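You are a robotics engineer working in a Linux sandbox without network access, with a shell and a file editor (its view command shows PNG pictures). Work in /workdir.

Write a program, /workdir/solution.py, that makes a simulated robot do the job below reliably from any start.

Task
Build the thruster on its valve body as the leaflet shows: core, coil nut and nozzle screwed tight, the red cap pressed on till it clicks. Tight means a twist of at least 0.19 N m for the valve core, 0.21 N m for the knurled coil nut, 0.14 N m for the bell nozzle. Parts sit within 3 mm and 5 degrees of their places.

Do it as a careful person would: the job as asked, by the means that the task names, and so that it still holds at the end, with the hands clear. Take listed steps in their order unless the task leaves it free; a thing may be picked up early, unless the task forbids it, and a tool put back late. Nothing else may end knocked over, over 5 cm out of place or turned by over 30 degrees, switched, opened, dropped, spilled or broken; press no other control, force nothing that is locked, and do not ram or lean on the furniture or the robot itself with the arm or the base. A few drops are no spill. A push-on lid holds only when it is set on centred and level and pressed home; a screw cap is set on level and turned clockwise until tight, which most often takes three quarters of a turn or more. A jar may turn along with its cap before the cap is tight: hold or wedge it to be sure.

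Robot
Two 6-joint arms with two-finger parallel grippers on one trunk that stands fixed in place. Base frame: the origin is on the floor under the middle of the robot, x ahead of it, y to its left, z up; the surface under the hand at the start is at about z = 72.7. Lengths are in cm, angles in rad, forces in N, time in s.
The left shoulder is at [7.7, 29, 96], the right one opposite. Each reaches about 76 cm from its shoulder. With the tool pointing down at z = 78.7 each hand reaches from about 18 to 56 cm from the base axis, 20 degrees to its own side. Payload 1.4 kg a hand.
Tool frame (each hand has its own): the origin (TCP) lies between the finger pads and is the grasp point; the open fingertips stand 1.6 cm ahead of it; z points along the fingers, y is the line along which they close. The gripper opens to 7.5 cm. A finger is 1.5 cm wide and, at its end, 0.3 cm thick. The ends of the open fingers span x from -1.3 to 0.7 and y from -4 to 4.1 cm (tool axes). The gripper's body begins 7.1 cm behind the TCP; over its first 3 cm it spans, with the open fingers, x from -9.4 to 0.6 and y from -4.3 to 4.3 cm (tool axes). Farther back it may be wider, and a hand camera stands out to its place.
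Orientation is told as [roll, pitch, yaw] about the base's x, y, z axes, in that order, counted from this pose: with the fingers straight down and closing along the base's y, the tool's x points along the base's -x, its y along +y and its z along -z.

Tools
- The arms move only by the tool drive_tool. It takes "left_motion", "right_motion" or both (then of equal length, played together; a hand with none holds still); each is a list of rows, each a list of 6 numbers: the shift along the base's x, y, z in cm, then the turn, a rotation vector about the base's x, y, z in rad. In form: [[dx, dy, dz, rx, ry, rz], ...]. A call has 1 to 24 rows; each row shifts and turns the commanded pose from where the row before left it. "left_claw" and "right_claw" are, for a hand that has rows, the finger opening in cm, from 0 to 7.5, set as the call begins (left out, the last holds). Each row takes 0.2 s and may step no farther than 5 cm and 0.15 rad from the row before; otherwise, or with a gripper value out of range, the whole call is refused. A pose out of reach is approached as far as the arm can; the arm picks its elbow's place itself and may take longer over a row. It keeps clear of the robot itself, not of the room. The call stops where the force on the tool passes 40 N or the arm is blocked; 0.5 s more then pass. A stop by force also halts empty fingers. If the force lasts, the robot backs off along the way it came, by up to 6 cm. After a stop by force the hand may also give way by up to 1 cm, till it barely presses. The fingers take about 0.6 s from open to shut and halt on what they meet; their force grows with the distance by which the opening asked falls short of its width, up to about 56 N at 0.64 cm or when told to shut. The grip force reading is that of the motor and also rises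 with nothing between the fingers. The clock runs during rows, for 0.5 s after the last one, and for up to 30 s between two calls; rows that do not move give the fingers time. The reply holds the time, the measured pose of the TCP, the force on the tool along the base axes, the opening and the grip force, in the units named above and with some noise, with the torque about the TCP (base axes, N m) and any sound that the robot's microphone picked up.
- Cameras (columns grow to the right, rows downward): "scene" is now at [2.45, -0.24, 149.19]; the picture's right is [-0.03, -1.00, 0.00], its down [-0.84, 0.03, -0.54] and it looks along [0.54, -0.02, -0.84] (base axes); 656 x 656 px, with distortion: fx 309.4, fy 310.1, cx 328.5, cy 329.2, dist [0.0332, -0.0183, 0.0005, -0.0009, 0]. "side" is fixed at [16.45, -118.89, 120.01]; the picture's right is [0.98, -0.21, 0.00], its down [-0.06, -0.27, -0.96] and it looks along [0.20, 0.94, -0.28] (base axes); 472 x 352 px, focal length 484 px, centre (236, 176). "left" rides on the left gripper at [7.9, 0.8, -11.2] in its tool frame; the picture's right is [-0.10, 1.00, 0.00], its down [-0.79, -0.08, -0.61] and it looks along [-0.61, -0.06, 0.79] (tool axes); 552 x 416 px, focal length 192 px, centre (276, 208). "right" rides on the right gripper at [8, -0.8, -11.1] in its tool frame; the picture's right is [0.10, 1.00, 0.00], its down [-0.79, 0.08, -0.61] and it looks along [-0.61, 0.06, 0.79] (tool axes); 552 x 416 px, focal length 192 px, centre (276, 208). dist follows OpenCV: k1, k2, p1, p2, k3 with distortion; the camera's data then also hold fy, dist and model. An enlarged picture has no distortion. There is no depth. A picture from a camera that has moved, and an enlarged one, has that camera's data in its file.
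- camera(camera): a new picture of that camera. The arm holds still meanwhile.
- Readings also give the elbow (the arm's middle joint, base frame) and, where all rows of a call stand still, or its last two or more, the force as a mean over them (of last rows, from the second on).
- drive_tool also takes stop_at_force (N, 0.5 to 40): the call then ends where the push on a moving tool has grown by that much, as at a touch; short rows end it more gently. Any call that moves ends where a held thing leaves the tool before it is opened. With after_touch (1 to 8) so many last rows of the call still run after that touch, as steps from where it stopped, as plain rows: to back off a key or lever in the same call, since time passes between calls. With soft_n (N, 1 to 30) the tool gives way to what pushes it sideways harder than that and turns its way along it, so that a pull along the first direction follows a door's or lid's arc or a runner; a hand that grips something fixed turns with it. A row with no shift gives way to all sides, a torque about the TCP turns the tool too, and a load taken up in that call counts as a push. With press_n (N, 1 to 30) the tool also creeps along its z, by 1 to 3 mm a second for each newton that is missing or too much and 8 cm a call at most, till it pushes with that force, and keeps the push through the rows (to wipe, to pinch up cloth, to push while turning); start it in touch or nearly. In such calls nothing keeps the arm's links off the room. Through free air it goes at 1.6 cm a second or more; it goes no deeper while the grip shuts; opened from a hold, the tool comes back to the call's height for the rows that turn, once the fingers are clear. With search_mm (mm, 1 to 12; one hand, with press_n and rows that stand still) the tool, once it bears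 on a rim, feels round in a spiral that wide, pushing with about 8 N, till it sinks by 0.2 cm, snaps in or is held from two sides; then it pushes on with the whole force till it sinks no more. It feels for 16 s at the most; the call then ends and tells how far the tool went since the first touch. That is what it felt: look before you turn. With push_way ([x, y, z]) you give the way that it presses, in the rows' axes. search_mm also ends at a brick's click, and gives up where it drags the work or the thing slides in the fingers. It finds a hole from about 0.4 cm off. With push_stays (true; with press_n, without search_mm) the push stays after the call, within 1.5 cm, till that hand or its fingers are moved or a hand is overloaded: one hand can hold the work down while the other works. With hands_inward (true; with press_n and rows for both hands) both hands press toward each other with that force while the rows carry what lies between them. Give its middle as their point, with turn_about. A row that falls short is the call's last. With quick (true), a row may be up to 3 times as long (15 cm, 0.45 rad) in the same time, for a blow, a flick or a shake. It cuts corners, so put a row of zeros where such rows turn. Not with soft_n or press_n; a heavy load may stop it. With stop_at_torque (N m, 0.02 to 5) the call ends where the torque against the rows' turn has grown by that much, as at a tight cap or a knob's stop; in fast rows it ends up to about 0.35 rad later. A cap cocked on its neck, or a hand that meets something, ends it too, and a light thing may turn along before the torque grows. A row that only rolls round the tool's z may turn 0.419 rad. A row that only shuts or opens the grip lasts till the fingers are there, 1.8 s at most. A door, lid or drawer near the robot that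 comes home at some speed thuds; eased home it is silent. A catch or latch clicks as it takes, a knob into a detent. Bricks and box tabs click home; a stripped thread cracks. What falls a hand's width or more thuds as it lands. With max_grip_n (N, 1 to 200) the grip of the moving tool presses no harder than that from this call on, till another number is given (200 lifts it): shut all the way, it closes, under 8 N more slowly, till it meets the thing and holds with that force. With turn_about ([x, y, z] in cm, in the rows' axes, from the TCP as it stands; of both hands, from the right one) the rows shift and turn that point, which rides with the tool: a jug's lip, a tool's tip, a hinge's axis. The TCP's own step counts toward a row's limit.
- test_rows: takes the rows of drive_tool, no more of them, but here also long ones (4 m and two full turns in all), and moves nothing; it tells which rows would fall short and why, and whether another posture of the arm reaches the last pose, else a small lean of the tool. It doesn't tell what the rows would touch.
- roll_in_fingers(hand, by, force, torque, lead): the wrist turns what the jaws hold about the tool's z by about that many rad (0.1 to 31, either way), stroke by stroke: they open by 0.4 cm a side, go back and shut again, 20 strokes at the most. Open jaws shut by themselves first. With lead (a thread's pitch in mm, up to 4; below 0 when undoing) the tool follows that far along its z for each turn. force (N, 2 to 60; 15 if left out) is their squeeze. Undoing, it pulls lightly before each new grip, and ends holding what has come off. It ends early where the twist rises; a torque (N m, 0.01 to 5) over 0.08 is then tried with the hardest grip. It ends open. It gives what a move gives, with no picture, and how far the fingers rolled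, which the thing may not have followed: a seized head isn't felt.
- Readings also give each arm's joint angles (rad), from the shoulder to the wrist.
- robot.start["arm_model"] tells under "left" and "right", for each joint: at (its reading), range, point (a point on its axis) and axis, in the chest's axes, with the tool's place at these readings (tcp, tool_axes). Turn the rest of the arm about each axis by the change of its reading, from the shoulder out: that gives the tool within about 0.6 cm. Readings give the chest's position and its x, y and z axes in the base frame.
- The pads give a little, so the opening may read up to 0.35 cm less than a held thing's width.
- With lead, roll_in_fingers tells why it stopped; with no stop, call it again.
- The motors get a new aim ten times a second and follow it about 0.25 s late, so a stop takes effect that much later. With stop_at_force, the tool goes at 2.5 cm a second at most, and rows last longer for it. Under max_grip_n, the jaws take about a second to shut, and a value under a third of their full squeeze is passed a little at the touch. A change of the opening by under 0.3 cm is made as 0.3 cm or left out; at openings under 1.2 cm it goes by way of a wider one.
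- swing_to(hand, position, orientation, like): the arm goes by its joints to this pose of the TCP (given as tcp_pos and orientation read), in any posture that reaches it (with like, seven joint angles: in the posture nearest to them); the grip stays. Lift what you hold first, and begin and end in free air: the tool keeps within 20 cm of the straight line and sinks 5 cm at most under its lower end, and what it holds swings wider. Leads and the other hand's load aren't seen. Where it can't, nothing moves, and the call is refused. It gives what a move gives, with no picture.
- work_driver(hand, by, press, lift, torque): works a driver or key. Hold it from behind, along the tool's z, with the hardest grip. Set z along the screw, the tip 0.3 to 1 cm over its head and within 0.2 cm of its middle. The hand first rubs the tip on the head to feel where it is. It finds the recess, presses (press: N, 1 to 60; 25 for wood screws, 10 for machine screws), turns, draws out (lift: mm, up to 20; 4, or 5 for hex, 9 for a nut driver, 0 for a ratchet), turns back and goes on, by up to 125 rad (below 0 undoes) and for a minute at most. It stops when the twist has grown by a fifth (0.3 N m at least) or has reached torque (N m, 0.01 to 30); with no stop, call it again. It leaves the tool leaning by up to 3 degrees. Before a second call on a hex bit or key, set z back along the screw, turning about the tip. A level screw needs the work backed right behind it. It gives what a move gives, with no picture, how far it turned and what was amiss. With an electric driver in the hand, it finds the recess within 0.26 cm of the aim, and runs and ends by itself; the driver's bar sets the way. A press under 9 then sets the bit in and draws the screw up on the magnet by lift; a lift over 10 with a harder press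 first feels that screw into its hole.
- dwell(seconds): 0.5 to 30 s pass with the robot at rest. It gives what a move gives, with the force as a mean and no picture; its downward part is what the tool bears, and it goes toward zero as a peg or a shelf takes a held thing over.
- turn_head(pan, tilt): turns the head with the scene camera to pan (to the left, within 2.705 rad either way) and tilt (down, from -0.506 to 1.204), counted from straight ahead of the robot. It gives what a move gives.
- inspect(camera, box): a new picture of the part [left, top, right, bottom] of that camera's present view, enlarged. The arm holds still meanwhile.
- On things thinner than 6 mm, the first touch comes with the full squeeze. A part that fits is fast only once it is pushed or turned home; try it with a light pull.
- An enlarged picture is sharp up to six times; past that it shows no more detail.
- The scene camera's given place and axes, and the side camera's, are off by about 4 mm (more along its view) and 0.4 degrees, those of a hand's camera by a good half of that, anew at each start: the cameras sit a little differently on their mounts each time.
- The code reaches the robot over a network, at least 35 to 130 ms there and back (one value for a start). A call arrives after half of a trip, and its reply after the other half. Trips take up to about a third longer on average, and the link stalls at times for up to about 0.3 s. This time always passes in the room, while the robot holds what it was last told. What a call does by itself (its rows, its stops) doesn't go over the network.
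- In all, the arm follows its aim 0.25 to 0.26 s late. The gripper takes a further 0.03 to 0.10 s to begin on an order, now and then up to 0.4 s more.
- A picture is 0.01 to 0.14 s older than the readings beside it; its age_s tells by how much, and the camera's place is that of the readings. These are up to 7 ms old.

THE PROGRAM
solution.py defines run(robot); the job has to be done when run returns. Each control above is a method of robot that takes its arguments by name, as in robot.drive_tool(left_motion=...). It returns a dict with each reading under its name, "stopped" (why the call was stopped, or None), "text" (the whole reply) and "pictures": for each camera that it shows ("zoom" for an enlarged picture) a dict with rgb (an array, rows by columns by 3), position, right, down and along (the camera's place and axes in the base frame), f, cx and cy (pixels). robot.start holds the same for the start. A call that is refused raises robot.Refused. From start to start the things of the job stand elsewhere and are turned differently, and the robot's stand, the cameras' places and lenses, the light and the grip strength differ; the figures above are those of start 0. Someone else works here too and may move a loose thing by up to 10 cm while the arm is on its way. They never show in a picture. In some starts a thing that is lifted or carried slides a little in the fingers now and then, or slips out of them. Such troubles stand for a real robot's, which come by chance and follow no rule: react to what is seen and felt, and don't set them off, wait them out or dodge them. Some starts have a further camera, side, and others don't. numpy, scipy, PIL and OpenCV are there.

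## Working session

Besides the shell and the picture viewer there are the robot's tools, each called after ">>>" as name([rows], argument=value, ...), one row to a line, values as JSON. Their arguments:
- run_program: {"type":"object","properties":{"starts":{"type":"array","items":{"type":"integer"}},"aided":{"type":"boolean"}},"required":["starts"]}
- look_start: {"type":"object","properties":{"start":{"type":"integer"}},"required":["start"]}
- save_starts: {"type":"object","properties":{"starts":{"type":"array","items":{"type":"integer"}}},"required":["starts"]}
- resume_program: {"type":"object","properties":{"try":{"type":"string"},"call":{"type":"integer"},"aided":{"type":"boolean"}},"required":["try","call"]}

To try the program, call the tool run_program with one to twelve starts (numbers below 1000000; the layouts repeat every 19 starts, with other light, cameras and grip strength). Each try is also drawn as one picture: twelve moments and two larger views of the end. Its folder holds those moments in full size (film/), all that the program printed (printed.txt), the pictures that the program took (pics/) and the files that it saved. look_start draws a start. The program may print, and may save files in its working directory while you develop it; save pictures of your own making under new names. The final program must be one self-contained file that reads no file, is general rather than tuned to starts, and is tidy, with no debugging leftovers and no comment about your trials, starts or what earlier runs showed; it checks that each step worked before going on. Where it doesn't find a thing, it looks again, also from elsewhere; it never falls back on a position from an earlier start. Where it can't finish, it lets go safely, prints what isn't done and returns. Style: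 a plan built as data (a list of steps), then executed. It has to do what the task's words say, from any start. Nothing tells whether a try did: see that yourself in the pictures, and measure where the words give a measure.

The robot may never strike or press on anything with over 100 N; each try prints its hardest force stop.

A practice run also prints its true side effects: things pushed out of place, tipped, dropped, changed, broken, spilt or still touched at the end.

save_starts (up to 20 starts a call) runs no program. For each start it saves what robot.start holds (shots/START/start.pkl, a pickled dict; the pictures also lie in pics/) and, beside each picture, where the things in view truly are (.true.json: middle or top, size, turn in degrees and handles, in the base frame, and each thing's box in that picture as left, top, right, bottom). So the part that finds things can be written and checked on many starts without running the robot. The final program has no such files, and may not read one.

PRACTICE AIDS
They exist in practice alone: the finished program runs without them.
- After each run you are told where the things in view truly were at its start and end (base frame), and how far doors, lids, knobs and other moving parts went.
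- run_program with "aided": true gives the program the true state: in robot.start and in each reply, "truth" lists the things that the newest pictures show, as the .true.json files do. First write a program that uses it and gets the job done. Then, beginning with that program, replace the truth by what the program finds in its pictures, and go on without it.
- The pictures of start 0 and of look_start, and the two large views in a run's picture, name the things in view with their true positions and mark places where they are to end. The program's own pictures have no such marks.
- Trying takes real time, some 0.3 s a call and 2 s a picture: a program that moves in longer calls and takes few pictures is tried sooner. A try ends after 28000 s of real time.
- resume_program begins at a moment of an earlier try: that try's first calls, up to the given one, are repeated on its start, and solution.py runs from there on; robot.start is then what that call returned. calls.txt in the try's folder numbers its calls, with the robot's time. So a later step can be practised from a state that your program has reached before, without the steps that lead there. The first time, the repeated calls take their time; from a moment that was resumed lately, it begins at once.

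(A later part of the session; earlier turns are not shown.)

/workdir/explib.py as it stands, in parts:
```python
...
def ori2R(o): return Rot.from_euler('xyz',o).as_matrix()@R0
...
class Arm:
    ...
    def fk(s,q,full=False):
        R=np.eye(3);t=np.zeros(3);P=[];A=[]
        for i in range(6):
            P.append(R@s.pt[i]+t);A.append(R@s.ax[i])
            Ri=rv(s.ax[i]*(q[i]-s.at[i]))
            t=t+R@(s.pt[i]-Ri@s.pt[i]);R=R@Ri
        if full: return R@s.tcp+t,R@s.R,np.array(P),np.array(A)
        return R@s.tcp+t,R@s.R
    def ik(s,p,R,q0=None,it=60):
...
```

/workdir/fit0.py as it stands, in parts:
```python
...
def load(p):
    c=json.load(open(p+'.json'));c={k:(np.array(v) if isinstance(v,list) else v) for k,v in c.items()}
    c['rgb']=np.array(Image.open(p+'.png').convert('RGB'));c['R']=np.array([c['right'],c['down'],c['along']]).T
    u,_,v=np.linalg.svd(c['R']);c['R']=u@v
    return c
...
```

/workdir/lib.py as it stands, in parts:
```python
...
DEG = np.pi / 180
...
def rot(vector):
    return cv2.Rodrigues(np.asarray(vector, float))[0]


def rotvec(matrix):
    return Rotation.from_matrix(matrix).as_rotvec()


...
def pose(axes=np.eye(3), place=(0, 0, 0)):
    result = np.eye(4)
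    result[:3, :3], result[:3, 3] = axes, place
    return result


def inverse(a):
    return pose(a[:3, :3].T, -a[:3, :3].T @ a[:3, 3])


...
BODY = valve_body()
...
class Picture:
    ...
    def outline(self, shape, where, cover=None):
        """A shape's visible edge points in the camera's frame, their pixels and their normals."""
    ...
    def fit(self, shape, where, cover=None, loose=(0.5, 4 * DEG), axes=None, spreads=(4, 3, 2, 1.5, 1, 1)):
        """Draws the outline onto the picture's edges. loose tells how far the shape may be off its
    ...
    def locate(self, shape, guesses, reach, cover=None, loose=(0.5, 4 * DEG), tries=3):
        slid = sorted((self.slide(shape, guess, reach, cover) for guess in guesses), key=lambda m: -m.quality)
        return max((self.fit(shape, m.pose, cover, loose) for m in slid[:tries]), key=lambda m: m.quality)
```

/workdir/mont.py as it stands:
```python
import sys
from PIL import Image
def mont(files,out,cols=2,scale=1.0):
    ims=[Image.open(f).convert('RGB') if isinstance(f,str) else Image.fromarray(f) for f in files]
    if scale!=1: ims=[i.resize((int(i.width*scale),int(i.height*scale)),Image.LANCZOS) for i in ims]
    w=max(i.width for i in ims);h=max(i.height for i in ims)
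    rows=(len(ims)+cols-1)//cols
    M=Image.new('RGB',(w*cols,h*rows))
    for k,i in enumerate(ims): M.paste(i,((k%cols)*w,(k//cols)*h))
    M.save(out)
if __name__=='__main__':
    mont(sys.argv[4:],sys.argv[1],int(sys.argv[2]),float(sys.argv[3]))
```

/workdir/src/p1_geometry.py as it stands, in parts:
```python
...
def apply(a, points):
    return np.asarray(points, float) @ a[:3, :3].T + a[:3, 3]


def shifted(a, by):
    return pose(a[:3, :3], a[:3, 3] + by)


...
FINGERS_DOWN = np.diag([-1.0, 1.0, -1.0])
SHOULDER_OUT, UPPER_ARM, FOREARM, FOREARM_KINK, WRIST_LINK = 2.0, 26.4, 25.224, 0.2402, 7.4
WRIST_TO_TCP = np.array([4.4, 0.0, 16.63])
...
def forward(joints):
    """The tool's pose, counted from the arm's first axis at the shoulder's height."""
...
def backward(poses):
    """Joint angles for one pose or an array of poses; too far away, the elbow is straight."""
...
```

View /workdir/start0/pics/000_scene.png

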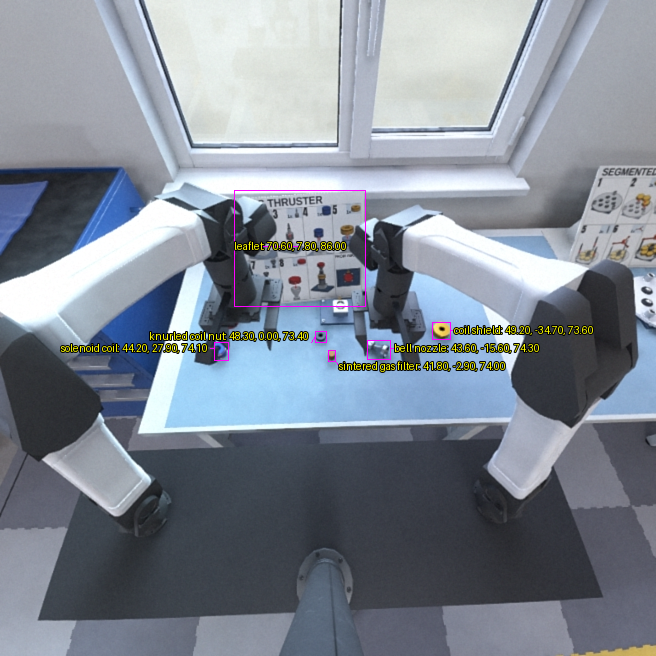

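```bash
cd /workdir && export OMP_NUM_THREADS=1 OPENBLAS_NUM_THREADS=1 && cat > dv.py <<'EOF'
from lib import *
import pickle, time, sys
from mont import mont
def draw(pic,items,s=1,crop=None):
    im=cv2.resize(pic.rgb,None,fx=s,fy=s,interpolation=cv2.INTER_CUBIC).copy()
    allp=[]
    for k,(shape,where,*cov) in enumerate(items):
        _,px,_=pic.outline(shape,where,*cov);allp.append(px)
        col=[(255,0,255),(0,255,0),(255,128,0),(0,255,255)][k%4]
        for u,v in px*s: cv2.circle(im,(int((u-.5)*16),int((v-.5)*16)),14,col,-1,cv2.LINE_AA,4)
    if crop is not None:
        p=np.vstack(allp);lo=np.maximum((p.min(0)-crop)*s,0).astype(int);hi=((p.max(0)+crop)*s).astype(int)
        im=im[lo[1]:hi[1],lo[0]:hi[0]]
    return im
EOF
cat > t1.py <<'EOF'
from dv import *
st=int(sys.argv[1])
b,cam,log=pickle.load(open(f'runs/008_start{st}/log.pkl','rb'))
ims=[];out=[]
for h,T,r,z in log:
    t=time.time()
    pic=Picture(z)
    g=inverse(pic.pose)@pose(np.eye(3),[b[0],b[1],72.7])
    m=pic.locate(BODY,[g,pose(rot(3*DEG*Z))@g,pose(rot(-3*DEG*Z))@g],pic.focal*0.2,loose=(1.5,5*DEG))
    m=pic.fit(BODY,m.pose,loose=(1.5,5*DEG))
    C=pose(np.eye(3),[b[0],b[1],72.7])@inverse(m.pose)
    e=inverse(pic.pose)@C
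    print(h,round(m.quality,2),np.round(C[:3,3]-pic.pose[:3,3],2),np.round(rotvec(e[:3,:3])/DEG,1),round(time.time()-t,2))
    ims.append(draw(pic,[(BODY,m.pose)]));out.append((m.pose,m.quality))
pickle.dump(out,open(f'v/fit{st}.pkl','wb'))
mont(ims[:12],'v/a.png',4,0.7)
EOF
python3 t1.py 2
```

```text
left 0.75 [ 0.59  1.11 -0.39] [-0.8 -2.1 -1.4] 0.11
left 0.6 [ 0.22  0.52 -0.52] [-1.1 -0.9 -1.2] 0.11
left 0.68 [ 0.39  1.09 -0.49] [-0.1 -1.9 -0.9] 0.11
left 0.83 [-0.55  1.71 -0.39] [ 1.8 -1.6  4.1] 0.11
left 0.81 [-0.46  1.15 -0.  ] [ 1.7 -0.5  3.2] 0.1
left 0.81 [-0.55  1.64 -0.58] [ 2.7 -1.4  2.3] 0.11
left 0.8 [-0.06  1.96 -0.35] [ 2.6 -1.3  2.6] 0.11
left 0.79 [-0.68  1.27 -0.23] [ 2.1 -1.2  3.8] 0.1
left 0.83 [ 1.03  0.98 -0.15] [ 0.6 -3.  -0.5] 0.12
left 0.82 [-0.32  0.96  0.25] [1.7 0.2 2.7] 0.11
left 0.8 [ 0.1   1.81 -0.02] [ 3.2 -1.   1.2] 0.12
left 0.59 [-0.32  1.4  -0.47] [ 3.5 -0.4  2.1] 0.11
left 0.8 [0.6  1.52 0.18] [ 2.6 -1.3  0.5] 0.12
left 0.81 [ 0.64  1.59 -0.39] [ 2.3 -2.4 -0.6] 0.1
left 0.82 [0.27 1.48 0.1 ] [ 2.  -2.2  0.5] 0.1
left 0.83 [-0.34  1.64  0.11] [ 2.8 -1.1  2.8] 0.11
left 0.8 [-0.15  2.   -0.47] [ 2.7 -1.1  2.9] 0.11
left 0.82 [ 0.34  1.63 -0.29] [ 1.9 -2.2 -0.3] 0.1
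left 0.7 [ 0.48  0.81 -0.46] [-0.6 -1.9 -0.7] 0.11
left 0.82 [ 0.28  2.08 -0.4 ] [ 2.8 -2.4  1.1] 0.11
left 0.82 [ 0.54  1.09 -0.38] [ 0.  -1.6 -1.2] 0.1
left 0.82 [ 0.64  1.65 -0.13] [ 1.8 -2.5 -0.5] 0.11
left 0.74 [-0.66  1.78 -0.68] [ 1.4 -1.9  4.1] 0.11
left 0.86 [-0.56  1.24 -0.11] [ 2.2 -1.   3.3] 0.09
left 0.41 [-0.74  0.55 -0.96] [3.  2.1 1.1] 0.11
left 0.81 [ 0.43  0.89 -0.41] [-0.7 -1.6 -1.3] 0.1
right 0.81 [-0.54 -0.03 -0.31] [ 0.4  0.5 -1.2] 0.11
right 0.74 [-0.15  0.43 -0.3 ] [ 0.1  0.2 -0.2] 0.12
right 0.81 [-0.39 -0.41 -0.42] [ 0.4  0.9 -1.4] 0.11
right 0.77 [-0.31  0.29 -0.32] [ 0.3 -0.4 -0.8] 0.1
right 0.73 [-0.14  0.28 -0.2 ] [0.2 0.2 0. ] 0.1
right 0.76 [-0.24 -0.11 -0.17] [ 0.7  0.9 -0.8] 0.1
right 0.56 [-0.05 -0.49  0.13] [ 1.5  0.9 -0.9] 0.1
right 0.79 [-0.45  0.18  0.17] [ 0.5  0.5 -0.5] 0.11
right 0.68 [-0.23 -0.32 -0.26] [ 0.7  0.2 -0.9] 0.1
right 0.81 [-0.53  0.1   0.05] [ 0.8  0.5 -0.8] 0.1
right 0.81 [-0.19 -0.18 -0.23] [ 0.8 -0.1 -0.8] 0.11
right 0.56 [-0.4  -0.44 -0.05] [ 0.9  2.1 -1.4] 0.11
right 0.66 [-0.18 -0.45 -0.33] [ 0.3  0.4 -1.1] 0.11
right 0.79 [-0.37 -0.13 -0.43] [ 0.2  0.5 -1.1] 0.1
right 0.68 [-0.1   0.   -0.32] [ 0.2  0.  -0.4] 0.1
right 0.7 [-0.14 -0.08 -0.14] [ 0.2  0.8 -0.7] 0.11
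right 0.71 [-0.41 -0.13 -0.21] [ 0.5  0.8 -0.7] 0.11
right 0.74 [-0.32  0.06 -0.05] [ 0.   0.7 -0.5] 0.12
right 0.69 [ 0.02 -0.05 -0.24] [ 0.5 -0.1 -0.1] 0.11
right 0.66 [-0.12  0.18 -0.16] [ 0.3 -0.  -0.2] 0.1
right 0.75 [-0.01  0.1  -0.09] [ 0.3 -0.2 -0.6] 0.1
right 0.83 [-0.27 -0.33 -0.33] [ 0.8  0.8 -1.3] 0.1
right 0.82 [-0.41 -0.01 -0.17] [ 0.4  0.4 -1.1] 0.11
right 0.7 [-0.08  0.2  -0.23] [ 0.1 -0.  -0.2] 0.1
right 0.68 [-0.25  0.18 -0.37] [ 0.3 -0.  -0.2] 0.11
right 0.83 [-0.19 -0.16 -0.29] [ 0.4 -0.  -1.1] 0.12
```

View /workdir/v/a.png

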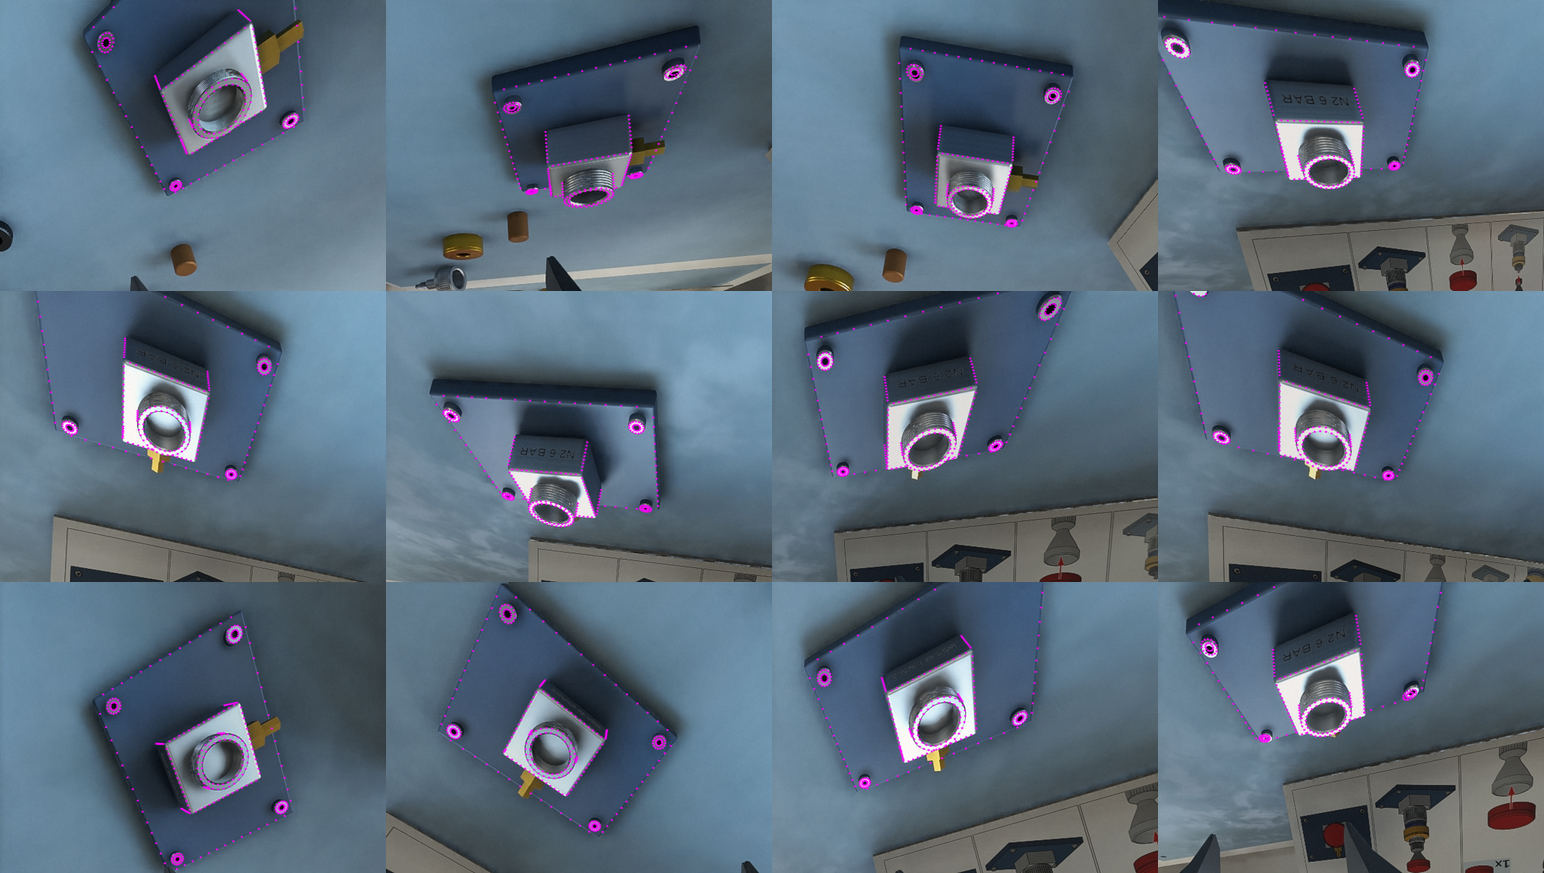

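```bash
cd /workdir && export OMP_NUM_THREADS=1 OPENBLAS_NUM_THREADS=1 && for s in 5 13 14; do python3 t1.py $s > v/t1_$s.txt; awk '{printf "%s ", $2}' v/t1_$s.txt; echo; done
```

```text
0.77 0.69 0.74 0.6 0.8 0.86 0.83 0.8 0.83 0.41 0.85 0.81 0.77 0.82 0.74 0.82 0.83 0.81 0.74 0.47 0.4 0.82 0.75 0.82 0.79 0.81 0.78 0.43 0.63 0.81 0.78 0.83 0.86 0.61 0.75 0.82 0.76 0.84 0.84 0.86 0.82 0.77 0.84 0.83 0.73 0.84 0.84 0.82 0.85 0.73 0.83 0.37 
0.75 0.54 0.74 0.37 0.87 0.83 0.41 0.81 0.83 0.41 0.78 0.88 0.82 0.34 0.85 0.32 0.79 0.23 0.62 0.34 0.82 0.2 0.83 0.8 0.8 0.74 0.77 0.81 0.81 0.78 0.72 0.71 0.83 0.74 0.81 0.8 0.83 0.8 0.75 0.77 0.78 0.78 0.75 0.73 0.82 0.81 0.79 0.81 0.77 0.75 0.84 0.68 
0.76 0.54 0.69 0.81 0.79 0.81 0.78 0.76 0.81 0.8 0.76 0.77 0.8 0.83 0.8 0.79 0.78 0.72 0.8 0.78 0.82 0.7 0.79 0.83 0.78 0.69 0.76 0.51 0.67 0.8 0.81 0.57 0.32 0.7 0.37 0.81 0.65 0.38 0.41 0.42 0.76 0.75 0.8 0.75 0.7 0.73 0.71 0.8 0.54 0.7 0.45 0.8 
```

```bash
cd /workdir && export OMP_NUM_THREADS=1 OPENBLAS_NUM_THREADS=1 && cat > t2.py <<'EOF'
from dv import *
from scipy.optimize import least_squares
np.set_printoptions(suppress=True,linewidth=200,precision=2)
base={'left':np.array([6,30,96.]),'right':np.array([6,-30,96.])}
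def read(r,h): return pose(Rotation.from_euler('xyz',r[h+'_orientation']).as_matrix()@FINGERS_DOWN,r[h+'_tcp_pos'])
def torque(q):
    # gravity torque about each joint, for point masses
    def pot(q):
        T=forward(q);s,e=q[1],q[1]+q[2]-FOREARM_KINK
        el=UPPER_ARM*np.cos(s);w=el+FOREARM*np.cos(e)
        return (1.3*el*.5+1.0*(el+w)/2+.4*w+.4*apply(T,-WRIST_TO_TCP)[2]+.8*apply(T,[-3,0,-10])[2])*9.81/100
    return -np.array([(pot(q+1e-4*e)-pot(q))/1e-4 for e in np.eye(6)])
for st in (2,5,13,14):
    b,cam,log=pickle.load(open(f'runs/008_start{st}/log.pkl','rb'));fits=pickle.load(open(f'v/fit{st}.pkl','rb'))
    D=[]
    for (h,T,r,z),(m,qual) in zip(log,fits):
        if qual<.66: continue
        q=np.array(r[h+'_joint angles'] if h+'_joint angles' in r else r[h+'_joint_angles'])
        Tr=Picture(z).pose
        qq=backward(shifted(read(r,h),-base[h]))
        D.append((h,qq,m,torque(qq),inverse(read(r,h))@Tr,backward(shifted(T,-base[h]))))
    for name,use in (('off',(1,0,0,0)),('off+cam',(1,1,0,0)),('off+cam+sag',(1,1,1,0)),('off+cam+sag+lash',(1,1,1,1))):
        def res(x,full=False):
            B=pose(rot(x[2]*Z*.01),[b[0]+x[0],b[1]+x[1],72.7]);out=[]
            for h,q,m,tau,c,qc in D:
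                p=x[3:27] if h=='left' else x[27:51]
                qt=q+use[0]*p[:6]*DEG+use[2]*p[12:18]*DEG*tau/np.array([1,5,3,1,1,.3])+use[3]*p[18:24]*DEG*np.tanh(tau/.02)
                C=shifted(forward(qt),base[h])@pose(rot(use[1]*p[9:12]*DEG),[0,0,0])
                C=shifted(forward(qt),base[h])@pose(np.eye(3),use[1]*p[6:9])@c@pose(rot(use[1]*p[9:12]*DEG))
                mm=inverse(C)@B
                d=apply(mm,[0,0,3])-apply(m,[0,0,3])
                out.append(np.r_[d[:2]/.05,d[2]/.1,rotvec(mm[:3,:3]@m[:3,:3].T)/DEG/.3])
            if full: return np.array(out)*[.05,.05,.1,.3,.3,.3]
            pr=np.r_[.5,.5,2,np.tile(np.r_[[.3]*6,[4]*3,[4]*3,[.5]*12],2)]
            return np.r_[np.concatenate(out),x*pr]
        s=least_squares(res,np.zeros(51),loss='soft_l1',f_scale=2)
        R=res(s.x,True);x=s.x
        print(st,name,len(D),'rms',np.sqrt((R**2).mean(0)),'med',np.median(np.abs(R),0),'body',x[:3])
        if name in('off+cam','off+cam+sag+lash'):
            print('   L',x[3:9],x[9:15],x[15:21],x[21:27]);print('   R',x[27:33],x[33:39],x[39:45],x[45:51])
EOF
python3 t2.py
```

```text
2 off 45 rms [0.17 0.15 0.34 0.37 0.39 0.28] med [0.12 0.1  0.28 0.31 0.34 0.22] body [-0.47  0.04  1.26]
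2 off+cam 45 rms [0.15 0.15 0.13 0.33 0.37 0.29] med [0.12 0.09 0.07 0.22 0.35 0.21] body [-0.58  0.11  1.53]
   L [ 1.2  -0.22  1.43  1.5  -1.21 -1.95] [ 0.31  0.08 -0.24  0.02  0.14  0.11] [0. 0. 0. 0. 0. 0.] [-0.  0. -0. -0. -0.  0.]
   R [ 0.67 -0.63  2.15 -1.22  0.19  0.78] [ 0.03 -0.03 -0.31  0.24 -0.02 -0.04] [0. 0. 0. 0. 0. 0.] [0. 0. 0. 0. 0. 0.]
2 off+cam+sag 45 rms [0.14 0.13 0.13 0.36 0.36 0.28] med [0.09 0.09 0.05 0.26 0.32 0.22] body [-0.7   0.43  2.18]
2 off+cam+sag+lash 45 rms [0.12 0.13 0.14 0.38 0.35 0.28] med [0.09 0.08 0.06 0.27 0.27 0.21] body [-0.71  0.48  2.13]
   L [ 1.43 -1.62  3.44  1.53 -1.17 -1.84] [ 0.44  0.07 -0.   -0.15  0.19  0.14] [-0.    0.62 -1.51  0.64  1.37 -0.52] [-0.   -0.57  1.15  0.12 -0.1   0.07]
   R [ 1.06 -0.67  0.68 -0.68  0.16  0.7 ] [ 0.08 -0.04 -0.07  0.05 -0.02 -0.05] [-0.    0.23  0.17  0.92  2.1   0.07] [-0.   -0.24  0.24 -0.05 -0.29 -0.21]
5 off 44 rms [0.16 0.14 0.19 0.28 0.34 0.29] med [0.12 0.1  0.09 0.2  0.28 0.21] body [-0.17  1.08  0.51]
5 off+cam 44 rms [0.15 0.13 0.13 0.28 0.29 0.25] med [0.11 0.1  0.08 0.18 0.18 0.15] body [-0.28  1.31  0.99]
   L [-0.11 -0.14  1.07  2.95  2.66 -3.32] [ 0.14 -0.2   0.03  0.26  0.21  0.26] [-0. -0. -0.  0. -0. -0.] [ 0. -0. -0.  0.  0.  0.]
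   R [ 1.2  -0.7   1.19  0.91  0.2  -1.86] [ 0.09 -0.1   0.21  0.18  0.03  0.04] [0. 0. 0. 0. 0. 0.] [0. 0. 0. 0. 0. 0.]
5 off+cam+sag 44 rms [0.13 0.11 0.14 0.27 0.24 0.22] med [0.1  0.07 0.1  0.14 0.16 0.09] body [-0.    1.09  0.61]
5 off+cam+sag+lash 44 rms [0.12 0.11 0.13 0.27 0.22 0.22] med [0.1  0.07 0.1  0.17 0.17 0.1 ] body [-0.03  1.12  0.77]
   L [-0.16  0.1   1.4   3.34  2.77 -3.34] [ 0.22 -0.17  0.27  0.14  0.1   0.17] [-0.    0.09 -1.22  0.97  0.06 -0.28] [0.   0.04 0.5  0.14 0.02 0.15]
   R [ 0.89 -0.38  0.48  0.74  0.11 -1.72] [ 0.1  -0.1   0.22  0.19  0.15  0.11] [-0.    0.02  0.07  0.4   0.25  0.15] [-0.   -0.14  0.17  0.15 -0.12  0.17]
13 off 42 rms [0.16 0.1  0.23 0.26 0.31 0.24] med [0.1  0.08 0.16 0.17 0.26 0.15] body [ 1.8  -1.81 -3.3 ]
13 off+cam 42 rms [0.14 0.09 0.09 0.25 0.29 0.19] med [0.11 0.07 0.05 0.1  0.22 0.13] body [ 1.73 -1.69 -3.26]
   L [-2.14  0.3  -0.56 -4.63 -0.07 -3.51] [ 0.22 -0.15 -0.33 -0.04 -0.02  0.02] [ 0. -0. -0.  0.  0.  0.] [-0. -0.  0. -0.  0.  0.]
   R [-1.08 -0.35  0.72 -1.02 -3.05 -2.16] [-0.02  0.08  0.45 -0.04 -0.09 -0.03] [0. 0. 0. 0. 0. 0.] [0. 0. 0. 0. 0. 0.]
13 off+cam+sag 42 rms [0.12 0.08 0.1  0.27 0.3  0.19] med [0.08 0.04 0.06 0.13 0.23 0.13] body [ 1.5  -1.27 -2.62]
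13 off+cam+sag+lash 42 rms [0.12 0.08 0.1  0.28 0.29 0.18] med [0.08 0.04 0.05 0.13 0.23 0.12] body [ 1.51 -1.25 -2.71]
   L [-1.97 -1.73  0.83 -4.61 -0.11 -3.46] [ 0.37 -0.19 -0.02 -0.16  0.13  0.14] [-0.    0.65 -0.28  0.28  0.61 -0.23] [-0.   -0.61  0.3   0.13  0.03  0.21]
   R [-0.52 -0.5   0.55 -1.1  -3.12 -2.35] [-0.    0.07  0.53 -0.05 -0.16 -0.08] [-0.    0.15 -0.12  0.3   0.66 -0.09] [-0.   -0.18  0.2   0.15 -0.14 -0.14]
14 off 41 rms [0.16 0.16 0.15 0.38 0.41 0.46] med [0.11 0.13 0.12 0.19 0.34 0.33] body [-1.86 -0.53 -2.22]
14 off+cam 41 rms [0.14 0.15 0.1  0.35 0.32 0.27] med [0.1  0.11 0.07 0.23 0.2  0.2 ] body [-1.92 -0.48 -2.31]
   L [-1.95 -0.1   1.05  1.04  0.69 -3.14] [ 0.07 -0.37 -0.2   0.13  0.24  0.34] [-0. -0.  0. -0.  0. -0.] [ 0. -0.  0. -0. -0.  0.]
   R [ 0.14 -0.22  1.45  4.16 -2.95  1.08] [ 0.02  0.12  0.16  0.27 -0.29 -0.3 ] [0. 0. 0. 0. 0. 0.] [0. 0. 0. 0. 0. 0.]
14 off+cam+sag 41 rms [0.14 0.13 0.1  0.35 0.33 0.26] med [0.09 0.09 0.08 0.18 0.2  0.21] body [-1.81 -0.03 -1.46]
14 off+cam+sag+lash 41 rms [0.12 0.13 0.1  0.34 0.34 0.27] med [0.07 0.08 0.07 0.19 0.21 0.2 ] body [-1.87  0.01 -1.61]
   L [-1.47 -1.33  2.99  1.07  0.74 -3.16] [ 0.2  -0.37  0.08 -0.06  0.22  0.32] [-0.    0.51 -1.47  0.55  1.19 -0.3 ] [-0.   -0.47  1.01  0.22  0.02  0.05]
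   R [ 0.53  0.92 -0.82  4.76 -3.16  1.02] [-0.01  0.1   0.31  0.06 -0.14 -0.18] [-0.   -0.35  0.6   0.75  2.29 -0.17] [-0.    0.33 -0.3  -0.07 -0.34 -0.3 ]
```

```bash
cd /workdir && export OMP_NUM_THREADS=1 OPENBLAS_NUM_THREADS=1
cat e2.py an3.py; cat > t3.py <<'EOF'
from dv import *
np.set_printoptions(suppress=True,linewidth=200,precision=1)
base={'left':np.array([6,30,96.]),'right':np.array([6,-30,96.])}
def read(r,h): return pose(Rotation.from_euler('xyz',r[h+'_orientation']).as_matrix()@FINGERS_DOWN,r[h+'_tcp_pos'])
b,cam,log=pickle.load(open(f'runs/008_start5/log.pkl','rb'))
print(log[0][2])
prev=None
for h,T,r,z in log[:26]:
    q=backward(shifted(read(r,h),-base[h]));qc=backward(shifted(T,-base[h]))
    if prev is not None: print(np.round((qc-q)*1e3,1),np.round((qc-prev)*1e3),np.round(q,2)*100)
    prev=qc
EOF
python3 t3.py
```

```text
def run(robot):
    e=Ex(robot)
    A={h:Arm(robot.start['arm_model'][h]) for h in ('left','right')}
    e.move('left',[45,25,88],att(0,30))
    e.move('right',[50,-8,88],att(26,30))
    q={h:A[h].ik(*e.cmd[h])[0] for h in A}
    def go(dq,n=1,rest=0):
        kw={}
        for h in A:
            rows=[]
            for i in range(n):
                q[h]=q[h]+dq/n
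                p,R=A[h].fk(q[h]);p0,Q=e.cmd[h]
                rows.append(list(map(float,np.r_[p-p0,lg(R@Q.T)])));e.cmd[h]=[p,R]
            kw[h+'_motion']=rows+[[0]*6]*rest
        return e.call('drive_tool',**kw)
    st=np.array([.004,-.005,.005,-.006,.006,.006])
    for k in range(10):go(st)
    for k in range(18):go(-st)
    e.call('dwell',seconds=1);e.call('dwell',seconds=2);e.call('dwell',seconds=2)
    for k in range(14):go(st)
    rng=np.random.default_rng(0)
    tot=np.zeros(6)
    for k in range(24):
        t=rng.uniform(-1,1,6)*[.06,.05,.05,.08,.08,.1]
        go(t-tot,n=[2,4,8][k%3],rest=0);tot=t
        if k%4==0:e.call('dwell',seconds=0.5)
    e.save()
import sys
from explib import *
np.set_printoptions(linewidth=200,suppress=True,precision=2)
for run in ('runs/006_start0','runs/006_start6'):
  L=pickle.load(open(run+'/log.pkl','rb'))
  for h in ('left','right'):
    A=Arm(L[0][2]['arm_model'][h])
    E=[];T=[];D=[];qp=None
    for n,kw,d,c in L[2:]:
        qc=A.ik(*c[h])[0]
        q=A.ik(np.array(d[h+'_tcp_pos']),ori2R(d[h+'_orientation']))[0]
        x,M,P,Ax=A.fk(q,True)
        J=np.vstack([np.cross(Ax,x-P).T/100,Ax.T])
        T.append(J.T@np.r_[d[h+'_ft_force'],d[h+'_torque']]);E.append(qc-q)
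        D.append(q-qp if qp is not None else 0*q);qp=q
    E,T,D=map(np.array,(E,T,D))
    print(run,h)
    print(' kp',np.array([np.polyfit(E[:,j],T[:,j],1)[0] for j in range(6)]),'zero at',np.array([-1000*np.divide(*np.polyfit(E[:,j],T[:,j],1)[::-1]) for j in range(6)]))
    print(' e+',np.array([1000*E[D[:,j]>.012,j].mean() for j in range(6)]),np.array([1000*E[D[:,j]>.012,j].std() for j in range(6)]))
    print(' e-',np.array([1000*E[D[:,j]<-.012,j].mean() for j in range(6)]),np.array([1000*E[D[:,j]<-.012,j].std() for j in range(6)]))
{'stopped': None, 'text': "time_s: 12.3\nleft_tcp_pos: [42.09, 3.71, 87.21]\nleft_orientation: [-0.003, -0.33, -2.093]\nleft_ft_force: [-3.1, 1.3, -0.3]\nleft_torque: [0.09, -0.02, 0.02]\nleft_finger_gap: 7.49\nleft_grasp_force: 0.1\nleft_joint angles: [0.602, 0.726, 0.0, 1.244, 1.147, 1.243, -1.485]\nleft_elbow: [22.1, 18.91, 115.81]\nright_tcp_pos: [23.69, -49.13, 99.08]\nright_orientation: [0.009, -0.14, -0.878]\nright_ft_force: [1.2, 0.9, -0.8]\nright_torque: [0.02, 0.0, 0.06]\nright_finger_gap: 7.49\nright_grasp_force: 0.1\nright_joint angles: [-0.834, -0.005, 0.0, 1.773, 1.234, 1.567, 0.044]\nright_elbow: [7.31, -31.39, 122.39]\nleft joints allow a turn about the tool's z of: [0.524, -3.665]\nchest position: [0.0, 0.01, 96.0]\nchest axes: [[1.0, 0.0, 0.0], [0.0, 1.0, 0.0], [0.0, 0.0, 1.0]]\nhead pan, tilt: [0.175, 0.956]", 'time_s': 12.3, 'left_tcp_pos': [42.09, 3.71, 87.21], 'left_orientation': [-0.003, -0.33, -2.093], 'left_ft_force': [-3.1, 1.3, -0.3], 'left_torque': [0.09, -0.02, 0.02], 'left_finger_gap': 7.49, 'left_grasp_force': 0.1, 'left_joint angles': [0.602, 0.726, 0.0, 1.244, 1.147, 1.243, -1.485], 'left_elbow': [22.1, 18.91, 115.81], 'right_tcp_pos': [23.69, -49.13, 99.08], 'right_orientation': [0.009, -0.14, -0.878], 'right_ft_force':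 [1.2, 0.9, -0.8], 'right_torque': [0.02, 0.0, 0.06], 'right_finger_gap': 7.49, 'right_grasp_force': 0.1, 'right_joint angles': [-0.834, -0.005, 0.0, 1.773, 1.234, 1.567, 0.044], 'right_elbow': [7.31, -31.39, 122.39], "left joints allow a turn about the tool's z of": [0.524, -3.665], 'chest position': [0.0, 0.01, 96.0], 'chest axes': [[1.0, 0.0, 0.0], [0.0, 1.0, 0.0], [0.0, 0.0, 1.0]], 'head pan, tilt': [0.175, 0.956], 'truth': [{'name': 'sintered gas filter', 'centre': [25.1, 12.6, 74.0], 'size': [2.0, 2.0, 2.6], 'yaw': -83.0, 'tilt': 0, 'foot_top_z': [72.7, 75.3]}, {'name': 'solenoid coil', 'centre': [54.4, 24.8, 74.1], 'size': [4.0, 4.0, 2.8], 'yaw': 119.0, 'tilt': 0, 'foot_top_z': [72.7, 75.5]}, {'name': 'coil shield', 'centre': [54.2, -30.0, 73.6], 'size': [4.8, 4.8, 1.9], 'yaw': 93.0, 'tilt': 0, 'foot_top_z': [72.7, 74.6]}, {'name': 'valve core', 'centre': [40.9, -18.4, 74.8], 'size': [4.2, 4.2, 9.1], 'yaw': 116.0, 'tilt': 90, 'foot_top_z': [72.7, 76.9]}, {'name': 'knurled coil nut', 'centre': [30.2, 0.1, 73.4], 'size': [3.0, 3.0, 1.4], 'yaw': -103.0, 'tilt': 0, 'foot_top_z': [72.7, 74.1]}, {'name': 'bell nozzle', 'centre': [48.3, -7.2, 74.3], 'size': [3.8, 3.8, 5.5], 'yaw': 123.0, 'tilt': 80, 'foot_top_z': [71.3, 77.2]}, {'name': 'nozzle dust cap', 'centre': [42.9, 45.5, 73.5], 'size': [4.6, 4.6, 1.6], 'yaw': 14.0, 'tilt': 0, 'foot_top_z': [72.7, 74.3]}, {'name': 'leaflet', 'centre': [71.5, 12.9, 86.0], 'size': [42.0, 19.3, 26.5], 'yaw': -89.0, 'tilt': 0, 'foot_top_z': [72.7, 99.2]}, {'name': 'mirror segment', 'centre': [39.0, -57.0, 73.5], 'size': [5.0, 5.8, 1.6], 'yaw': -96.0, 'tilt': 0, 'foot_top_z': [72.7, 74.3]}, {'name': 'mirror segment', 'centre': [39.0, -66.0, 73.5], 'size': [5.0, 5.8, 1.6], 'yaw': -70.0, 'tilt': 0, 'foot_top_z': [72.7, 74.3]}, {'name': 'mirror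 segment', 'centre': [47.5, -57.0, 73.5], 'size': [5.0, 5.8, 1.6], 'yaw': -76.0, 'tilt': 0, 'foot_top_z': [72.7, 74.3]}, {'name': 'mirror segment', 'centre': [47.5, -66.0, 73.5], 'size': [5.0, 5.8, 1.6], 'yaw': -87.0, 'tilt': 0, 'foot_top_z': [72.7, 74.3]}]}
[  1.6 -34.3  11.2 -28.3 -38.8 -14.1] [ 388. -109.  343. -269. -465.  -20.] [ -22.   67.  156.   89.  -77. -151.]
[ -7.7  23.9 -11.4  22.2  28.3  36.8] [-119.  173. -504.  171.  334.  670.] [-33.  79. 108. 101. -50. -89.]
[ -6.6 -37.5  14.6 -23.4  34.7  39.2] [-443. -161.  294. -171. 1365. 1978.] [-77.  69. 135.  89.  85. 108.]
[  2.1  33.8 -32.3  35.9 -20.1   6.4] [ 190.  179. -461.  402. -397.  -29.] [-59.  80.  93. 123.  51. 108.]
[  5.1 -32.   21.6 -56.2 -20.8 -18.7] [   77.  -598.  1290. -1373.  -286.  -534.] [-52.  27. 217.  -5.  23.  58.]
[ -5.   32.  -27.1  41.3  22.3  16.7] [ -201.   614. -1058.   748.   128.    58.] [-71.  82. 116.  60.  31.  60.]
[  4.8  -9.6 -24.6  41.6  31.6  38.4] [ 92. -50. -92. 469. 313. 585.] [-63.  81. 106. 107.  62. 116.]
[ -5.2  25.2  22.3  18.  -21.  -29.3] [ -218.    64.   118.    71.  -455. -2292.] [ -84.   84.  113.  117.   21. -106.]
[  6.8 -41.9  22.6 -42.9  15.8  30.9] [ 212. -180.  338. -974.   60. 1429.] [-64.  72. 147.  25.  24.  31.]
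[ -5.4  18.9  -0.5  14.  -17.8 -15. ] [ -94.  370. -810.  842. -361. -941.] [-72. 103.  68. 104.  -9. -59.]
[  4.7 -37.7  12.4 -19.7  26.1  27.4] [ 133. -348.  677. -243.  570. 1400.] [-60.  74. 135.  83.  44.  77.]
[ -5.2 -33.6  22.8 -47.9 -21.2 -21.9] [-191. -363.  590. -648. -154. -268.] [-78.  37. 193.  21.  33.  55.]
[  4.7  23.9 -16.3  22.  -29.9 -32.3] [  172.   242.  -263.   127.  -605. -1047.] [-62.  56. 170.  27. -27. -49.]
[  5.4  32.  -39.4  43.7 -17.4 -31.7] [  111.   472. -1007.  1022.   -29.  -893.] [ -50.  102.   72.  127.  -31. -138.]
[ -6.9 -35.4  13.1 -33.2  23.9  28.2] [ -187.  -496.  1146. -1311.   396.  1425.] [-68.  59. 181.   3.   5.  -1.]
[  4.5  25.9 -13.   35.3 -25.4 -32.7] [  108.   302.  -813.  1150.  -598. -1224.] [ -58.   83.  103.  111.  -50. -118.]
[ -8.6  25.5  14.7 -30.9  28.2  36.2] [ -35.    9.   64. -312.  289.  717.] [-60.  84. 106.  87. -27. -53.]
[ -5.9 -39.6  17.1 -26.9  30.6  34. ] [ -98. -178.  497. -389. 1165. 1605.] [-70.  73. 156.  47.  90. 108.]
[  5.8  24.6  -1.   34.1 -28.4 -21.3] [  91.  131. -744.  675. -404. -235.] [-63.  80.  83. 109.  55.  90.]
[  5.2 -37.8  19.  -52.1 -19.6 -21.9] [   76.  -389.  1112. -1121.   -34.  -336.] [-55.  47. 192.   5.  51.  56.]
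[  8.1  25.1 -17.3  29.5 -30.4 -35.3] [  123.    82.  -457.   948. -1167. -1954.] [ -43.   49.  150.   92.  -65. -138.]
[  3.1  24.4 -16.5 -24.6 -15.8  20.8] [ 156.  206. -146. -246.  -24.  589.] [-27.  70. 135.  73. -69. -85.]
[ -8.2 -37.2   2.1  21.7  23.1  34.7] [-122.  -73.   12.  447.  627. 2376.] [-38.  69. 135. 113. -10. 152.]
[  5.6 -33.8  14.8 -30.5 -23.9 -31.8] [  148.  -246.   429.  -963.  -624. -2167.] [-25.  44. 176.  22. -68. -58.]
[  4.5  27.2 -21.6  42.3 -22.8 -36.8] [  19.  287. -454. 1047. -311. -982.] [ -23.   66.  135.  119.  -99. -156.]
```

```bash
cd /workdir && export OMP_NUM_THREADS=1 OPENBLAS_NUM_THREADS=1 && python3 an3.py; cat > t4.py <<'EOF'
from explib import *
np.set_printoptions(linewidth=200,suppress=True,precision=1)
L=pickle.load(open('runs/006_start0/log.pkl','rb'))
h='right';A=Arm(L[0][2]['arm_model'][h]);qp=None
for n,kw,d,c in L[2:50]:
    qc=A.ik(*c[h])[0];q=A.ik(np.array(d[h+'_tcp_pos']),ori2R(d[h+'_orientation']))[0]
    x,M,P,Ax=A.fk(q,True);J=np.vstack([np.cross(Ax,x-P).T/100,Ax.T])
    if qp is not None: print(n[:5],(q-qp)*1e3,(qc-q)*1e3,np.round(J.T@np.r_[d[h+'_ft_force'],d[h+'_torque']],2)*10)
    qp=q
EOF
python3 t4.py
```

```text
runs/006_start0 left
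 kp [-13.06   1.99 -36.28   8.39   0.66  -1.71] zero at [ 0.24  5.19 -2.06 -0.22 -5.22 -0.69]
 e+ [ 8.84 18.66 12.26 28.27 23.9  18.7 ] [1.34 0.11 4.79 4.75 5.53 3.16]
 e- [ -6.7  -24.57 -22.42 -28.63 -21.73 -16.59] [3.21 3.17 2.95 4.65 4.1  6.45]
runs/006_start0 right
 kp [-18.72   5.38 -39.98   7.98   0.86  -2.04] zero at [ 0.73  0.5  -1.58 -3.14 -3.68 -0.78]
 e+ [ 7.38 22.9  13.33 31.29 25.49 17.93] [2.12 2.14 3.16 3.   4.11 3.03]
 e- [ -4.26 -35.49 -19.59 -25.9  -22.27 -17.23] [3.6  0.74 4.79 6.09 2.27 6.25]
runs/006_start6 left
 kp [ -7.6    2.35 -34.87  10.56   0.54  -1.48] zero at [ -1.19 -14.26  -0.88   0.08   1.43  -0.99]
 e+ [ 6.96 16.39 13.55 21.17 17.41 16.52] [2.88 0.75 5.05 3.42 5.   3.62]
 e- [ -6.84 -29.2  -18.42 -21.67 -15.43 -16.11] [1.91 1.32 4.88 5.59 2.89 6.93]
runs/006_start6 right
 kp [-14.6    1.58 -34.56   6.82  -0.18  -2.25] zero at [  2.72 -33.35   4.6  -16.02 -62.36   2.89]
 e+ [ 7.04 28.91 15.66 19.13 26.   16.46] [2.38 0.18 6.15 4.16 6.01 3.26]
 e- [ -4.77 -37.48 -17.92 -26.2  -21.8  -12.1 ] [3.43 5.99 4.85 5.18 3.05 7.71]
drive [  0.4   0.2  -2.2 -11.9   2.  -10.5] [ -2.1  18.  -18.7 -30.   -1.3 -11.6] [-3.1  5.2 10.5  7.2  1.  -0.1]
drive [  2.5   0.2  -4.4 -12.8   2.7   1.9] [ -0.7  12.7  -9.3 -23.2   2.   -7.6] [ 1.3  0.9  2.9  2.5 -0.4  0.3]
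drive [ 1.4  0.9 -3.2 -3.8 -0.6  0.2] [  2.    6.8  -1.1 -25.4   8.6  -1.8] [ 2.5 -1.4  1.3  2.  -0.9 -0.1]
drive [ 2.3 -0.3  0.2 -4.8  0.8  1. ] [  3.7   2.1   3.7 -26.6  13.9   3.2] [-1.5 -2.1 -2.5 -0.9 -0.  -0.1]
drive [ 0.3 -0.6  0.8 -2.2 -0.3 -0.6] [  7.4  -2.3   7.9 -30.4  20.1   9.8] [-0.3 -4.2 -4.4 -1.7 -0.3  0. ]
drive [  0.6   0.7  -1.5 -13.1   2.3   2.8] [ 10.8  -7.9  14.4 -23.3  23.9  13. ] [-1.9 -3.7 -6.5 -3.9  0.8 -0.9]
drive [ 4.2 -2.1 10.3 -9.9  5.3  5.3] [ 10.5 -10.8   9.2 -19.4  24.6  13.7] [ 0.5  2.1 -4.  -4.1 -0.5  0.1]
drive [ 1.3  1.3 -2.5  0.3  1.8  2.8] [ 13.2 -17.1  16.7 -25.7  28.8  16.9] [-2.2  0.9 -3.6 -3.4  0.6 -0.2]
drive [ 6.8 -1.6  5.6 -5.5 11.6  4.1] [ 10.4 -20.5  16.1 -26.1  23.2  18.8] [-2.  -3.  -5.7 -3.4  0.3 -0.2]
drive [ 4.2  0.9  7.3 -7.7  6.8  7.8] [ 10.2 -26.4  13.8 -24.4  22.4  16.9] [-7.2 -3.1 -9.5 -6.6  2.5 -0.4]
drive [-0.2 -0.1  0.5 -2.4  0.  -0.2] [  6.4 -21.3   8.3 -16.   16.4  11.1] [-1.7 -4.3 -9.5 -6.1  0.2 -0.2]
drive [-0.5  0.1  0.3 -0.4 -0.3 -0.4] [  2.9 -16.3   3.   -9.6  10.7   5.6] [ 1.2  0.6 -2.  -1.7 -0.6  0.2]
drive [-2.8 -0.6  1.8 -1.3 -2.4 -0.7] [  1.7 -10.7  -3.8  -2.3   7.1   0.3] [ 3.   4.7  1.6 -0.6 -1.3  0. ]
drive [-2.   0.4  1.1 -1.5 -1.1 -1.7] [-0.2 -6.1 -9.9  5.2  2.2 -4. ] [ 0.6 -0.7  0.5  0.7 -0.1 -0.1]
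drive [-1.1  0.2 -0.2  0.1  0.5  0.8] [ -3.2  -1.2 -14.7  11.1  -4.3 -10.8] [ 1.3  0.3  1.1  0.9 -0.4  0.4]
drive [-1.1  1.5 -3.4  3.8 -2.7 -0.9] [ -6.1   2.3 -16.3  13.3  -7.6 -15.9] [ 2.3  4.6  8.3  5.1 -0.5  0.3]
drive [-4.8 -0.1  1.1 -1.2 -2.6 -9.2] [ -5.3   7.5 -22.3  20.4 -11.  -12.7] [ 5.2  3.6  8.   5.1 -1.5  0.9]
drive [-0.3  0.5 -0.9  0.4  1.3 -1.1] [ -9.   11.9 -26.5  26.1 -18.3 -17.6] [ 4.   4.6  7.8  4.7 -1.1  0.5]
drive [-4.5 -1.7 -2.  -0.5 -2.8 -8.2] [ -8.5  18.6 -29.5  32.6 -21.5 -15.4] [-0.6  8.5 11.2  5.7  0.4  0.6]
drive [ -4.5   2.  -10.7   7.4  -5.4  -5.6] [ -7.9  21.6 -23.8  31.1 -22.1 -15.8] [ 1.4  7.2 12.8  7.9 -0.3  0.6]
drive [-2.1 -0.8 -1.8  7.4 -2.3 -5.1] [ -9.8  27.4 -27.1  29.7 -25.8 -16.6] [ 1.6  3.8 12.1  8.7 -0.2  0.4]
drive [ -6.3   8.   -9.3  10.1 -10.9  -7.8] [ -7.6  24.4 -22.7  25.6 -20.9 -14.8] [ 3.   2.9  8.9  6.2 -0.8  0.5]
drive [-4.9  4.9 -5.5  5.5 -7.6 -4.2] [ -6.7  24.5 -22.2  26.1 -19.3 -16.6] [-0.2  1.6  9.2  7.1  0.2  0. ]
drive [ -0.7   7.6 -11.    8.4  -3.4  -5.8] [ -9.9  21.9 -16.2  23.7 -21.9 -16.8] [0.4 1.4 7.1 5.3 0.  0.4]
drive [-6.2  1.7 -1.8  2.1 -7.6 -4.5] [ -7.8  25.2 -19.4  27.7 -20.3 -18.4] [-4.2 -2.3  4.6  4.8  1.8 -0.1]
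drive [-0.4  2.2 -1.6  4.4 -1.2 -7.3] [-11.4  27.9 -22.8  29.3 -25.1 -17.1] [ 5.8  3.6 10.6  7.6 -1.6  0.5]
drive [ -9.2   8.7  -4.8   7.3 -12.4  -4.6] [ -6.2  24.3 -23.   28.  -18.7 -18.5] [-0.6  2.5  8.7  6.5  0.7  0.1]
drive [-0.9  5.8 -7.5  8.9 -2.7 -7. ] [ -9.2  23.5 -20.5  25.1 -21.9 -17.5] [-0.6  3.  11.   8.2  0.6  0.5]
dwell [-0.7  0.7 -1.4  1.7 -0.3 -0.6] [ -8.6  22.8 -19.1  23.3 -21.6 -16.9] [ 1.5  4.6 11.1  7.6 -0.3  0.5]
dwell [-0.5 -0.  -0.  -0.9 -0.3 -0.4] [ -8.1  22.9 -19.   24.3 -21.4 -16.4] [ 2.3  1.7  9.1  7.1 -0.4  0.8]
dwell [-0.7  0.5 -1.6  1.2 -0.3 -0.6] [ -7.4  22.3 -17.4  23.1 -21.  -15.8] [ 0.7  5.9 10.8  6.7  0.2 -0.1]
drive [ 0.1 -0.4  0.3  1.1  0.1  0.1] [ -3.5  17.7 -12.7  16.  -15.1  -9.9] [-0.4 -0.4  6.   5.5  0.3  0.5]
drive [ 0.9  0.1 -1.   0.9  0.4  0.8] [-0.4 12.7 -6.7  9.2 -9.5 -4.7] [-3.2  0.1  2.2  1.8  1.4 -0.7]
drive [ 1.7  1.8 -3.   1.1  0.8  1.5] [ 1.9  5.8  1.2  2.1 -4.4 -0.2] [ 3.6 -1.1  1.9  1.8 -1.6  0.8]
drive [ 3.2 -1.   0.8  0.1  2.6  1.1] [ 2.7  1.9  5.4 -4.  -0.9  4.7] [-0.2 -1.6 -1.3 -0.5  0.1 -0. ]
drive [ 0.9  0.2 -0.7  0.5  0.4  0.8] [  5.8  -3.4  11.1 -10.6   4.6   9.9] [-0.5 -0.9  0.1  0.6  0.4 -0.2]
drive [ 2.   0.1 -0.9  0.8  2.5  0.9] [  7.8  -8.4  17.  -17.4   8.1  15. ] [-3.5 -4.1 -6.7 -4.1  1.1 -0.7]
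drive [ 0.6 -0.3  3.8  0.5  0.2  9.3] [ 11.1 -13.1  18.3 -23.8  14.   11.7] [ 0.7 -2.5 -5.4 -3.4 -0.5 -0. ]
drive [ 4.7  0.5  4.4 -2.9  0.3  4.1] [ 10.4 -18.6  18.9 -26.9  19.7  13.6] [  4.8  -4.7 -10.5  -7.2  -1.7  -0.2]
drive [ 3.7 -1.   4.3 -5.4  1.2  5.9] [ 10.7 -22.6  19.5 -27.5  24.5  13.7] [ -2.7  -9.5 -15.   -8.8   0.1  -0.4]
drive [ 4.5  0.7  2.  -0.7  9.   7.5] [ 10.2 -28.3  22.6 -32.8  21.4  12.2] [ -4.4  -4.7 -10.3  -6.7   1.7  -0.7]
drive [  5.6  -1.5  12.1 -12.6   5.7   6.7] [  8.6 -31.8  15.5 -26.2  21.8  11.5] [-4.7 -5.1 -9.1 -5.7  1.7 -1.1]
drive [ 2.6  0.   0.6 -2.5  5.2  4. ] [  9.9 -36.8  19.8 -29.7  22.5  13.5] [-4.4 -1.7 -7.5 -5.5  1.1 -0.3]
drive [  1.5  -3.    8.5 -10.4   4.3   3.9] [ 12.5 -38.8  16.3 -25.2  24.3  15.6] [ -2.9  -3.9 -10.5  -7.3   0.7  -0.4]
drive [ 5.1 -5.6  4.9 -4.2  4.1  7. ] [ 11.3 -38.2  16.4 -27.   26.2  14.6] [ -2.   -1.  -11.1  -9.1   0.3  -0.5]
drive [ 19.1 -25.1 -12.6 -71.8  48.2  74.4] [  8.7 -36.2 -16.8 -32.6  28.1  22.7] [-5.8  8.5  5.5  1.5  1.4 -0.4]
dwell [-0.3 -1.6  1.5 -6.7  3.   8.1] [  9.  -34.6 -18.3 -25.9  25.1  14.6] [ 0.3  4.5  1.3 -0.3 -0.1 -0.5]
```

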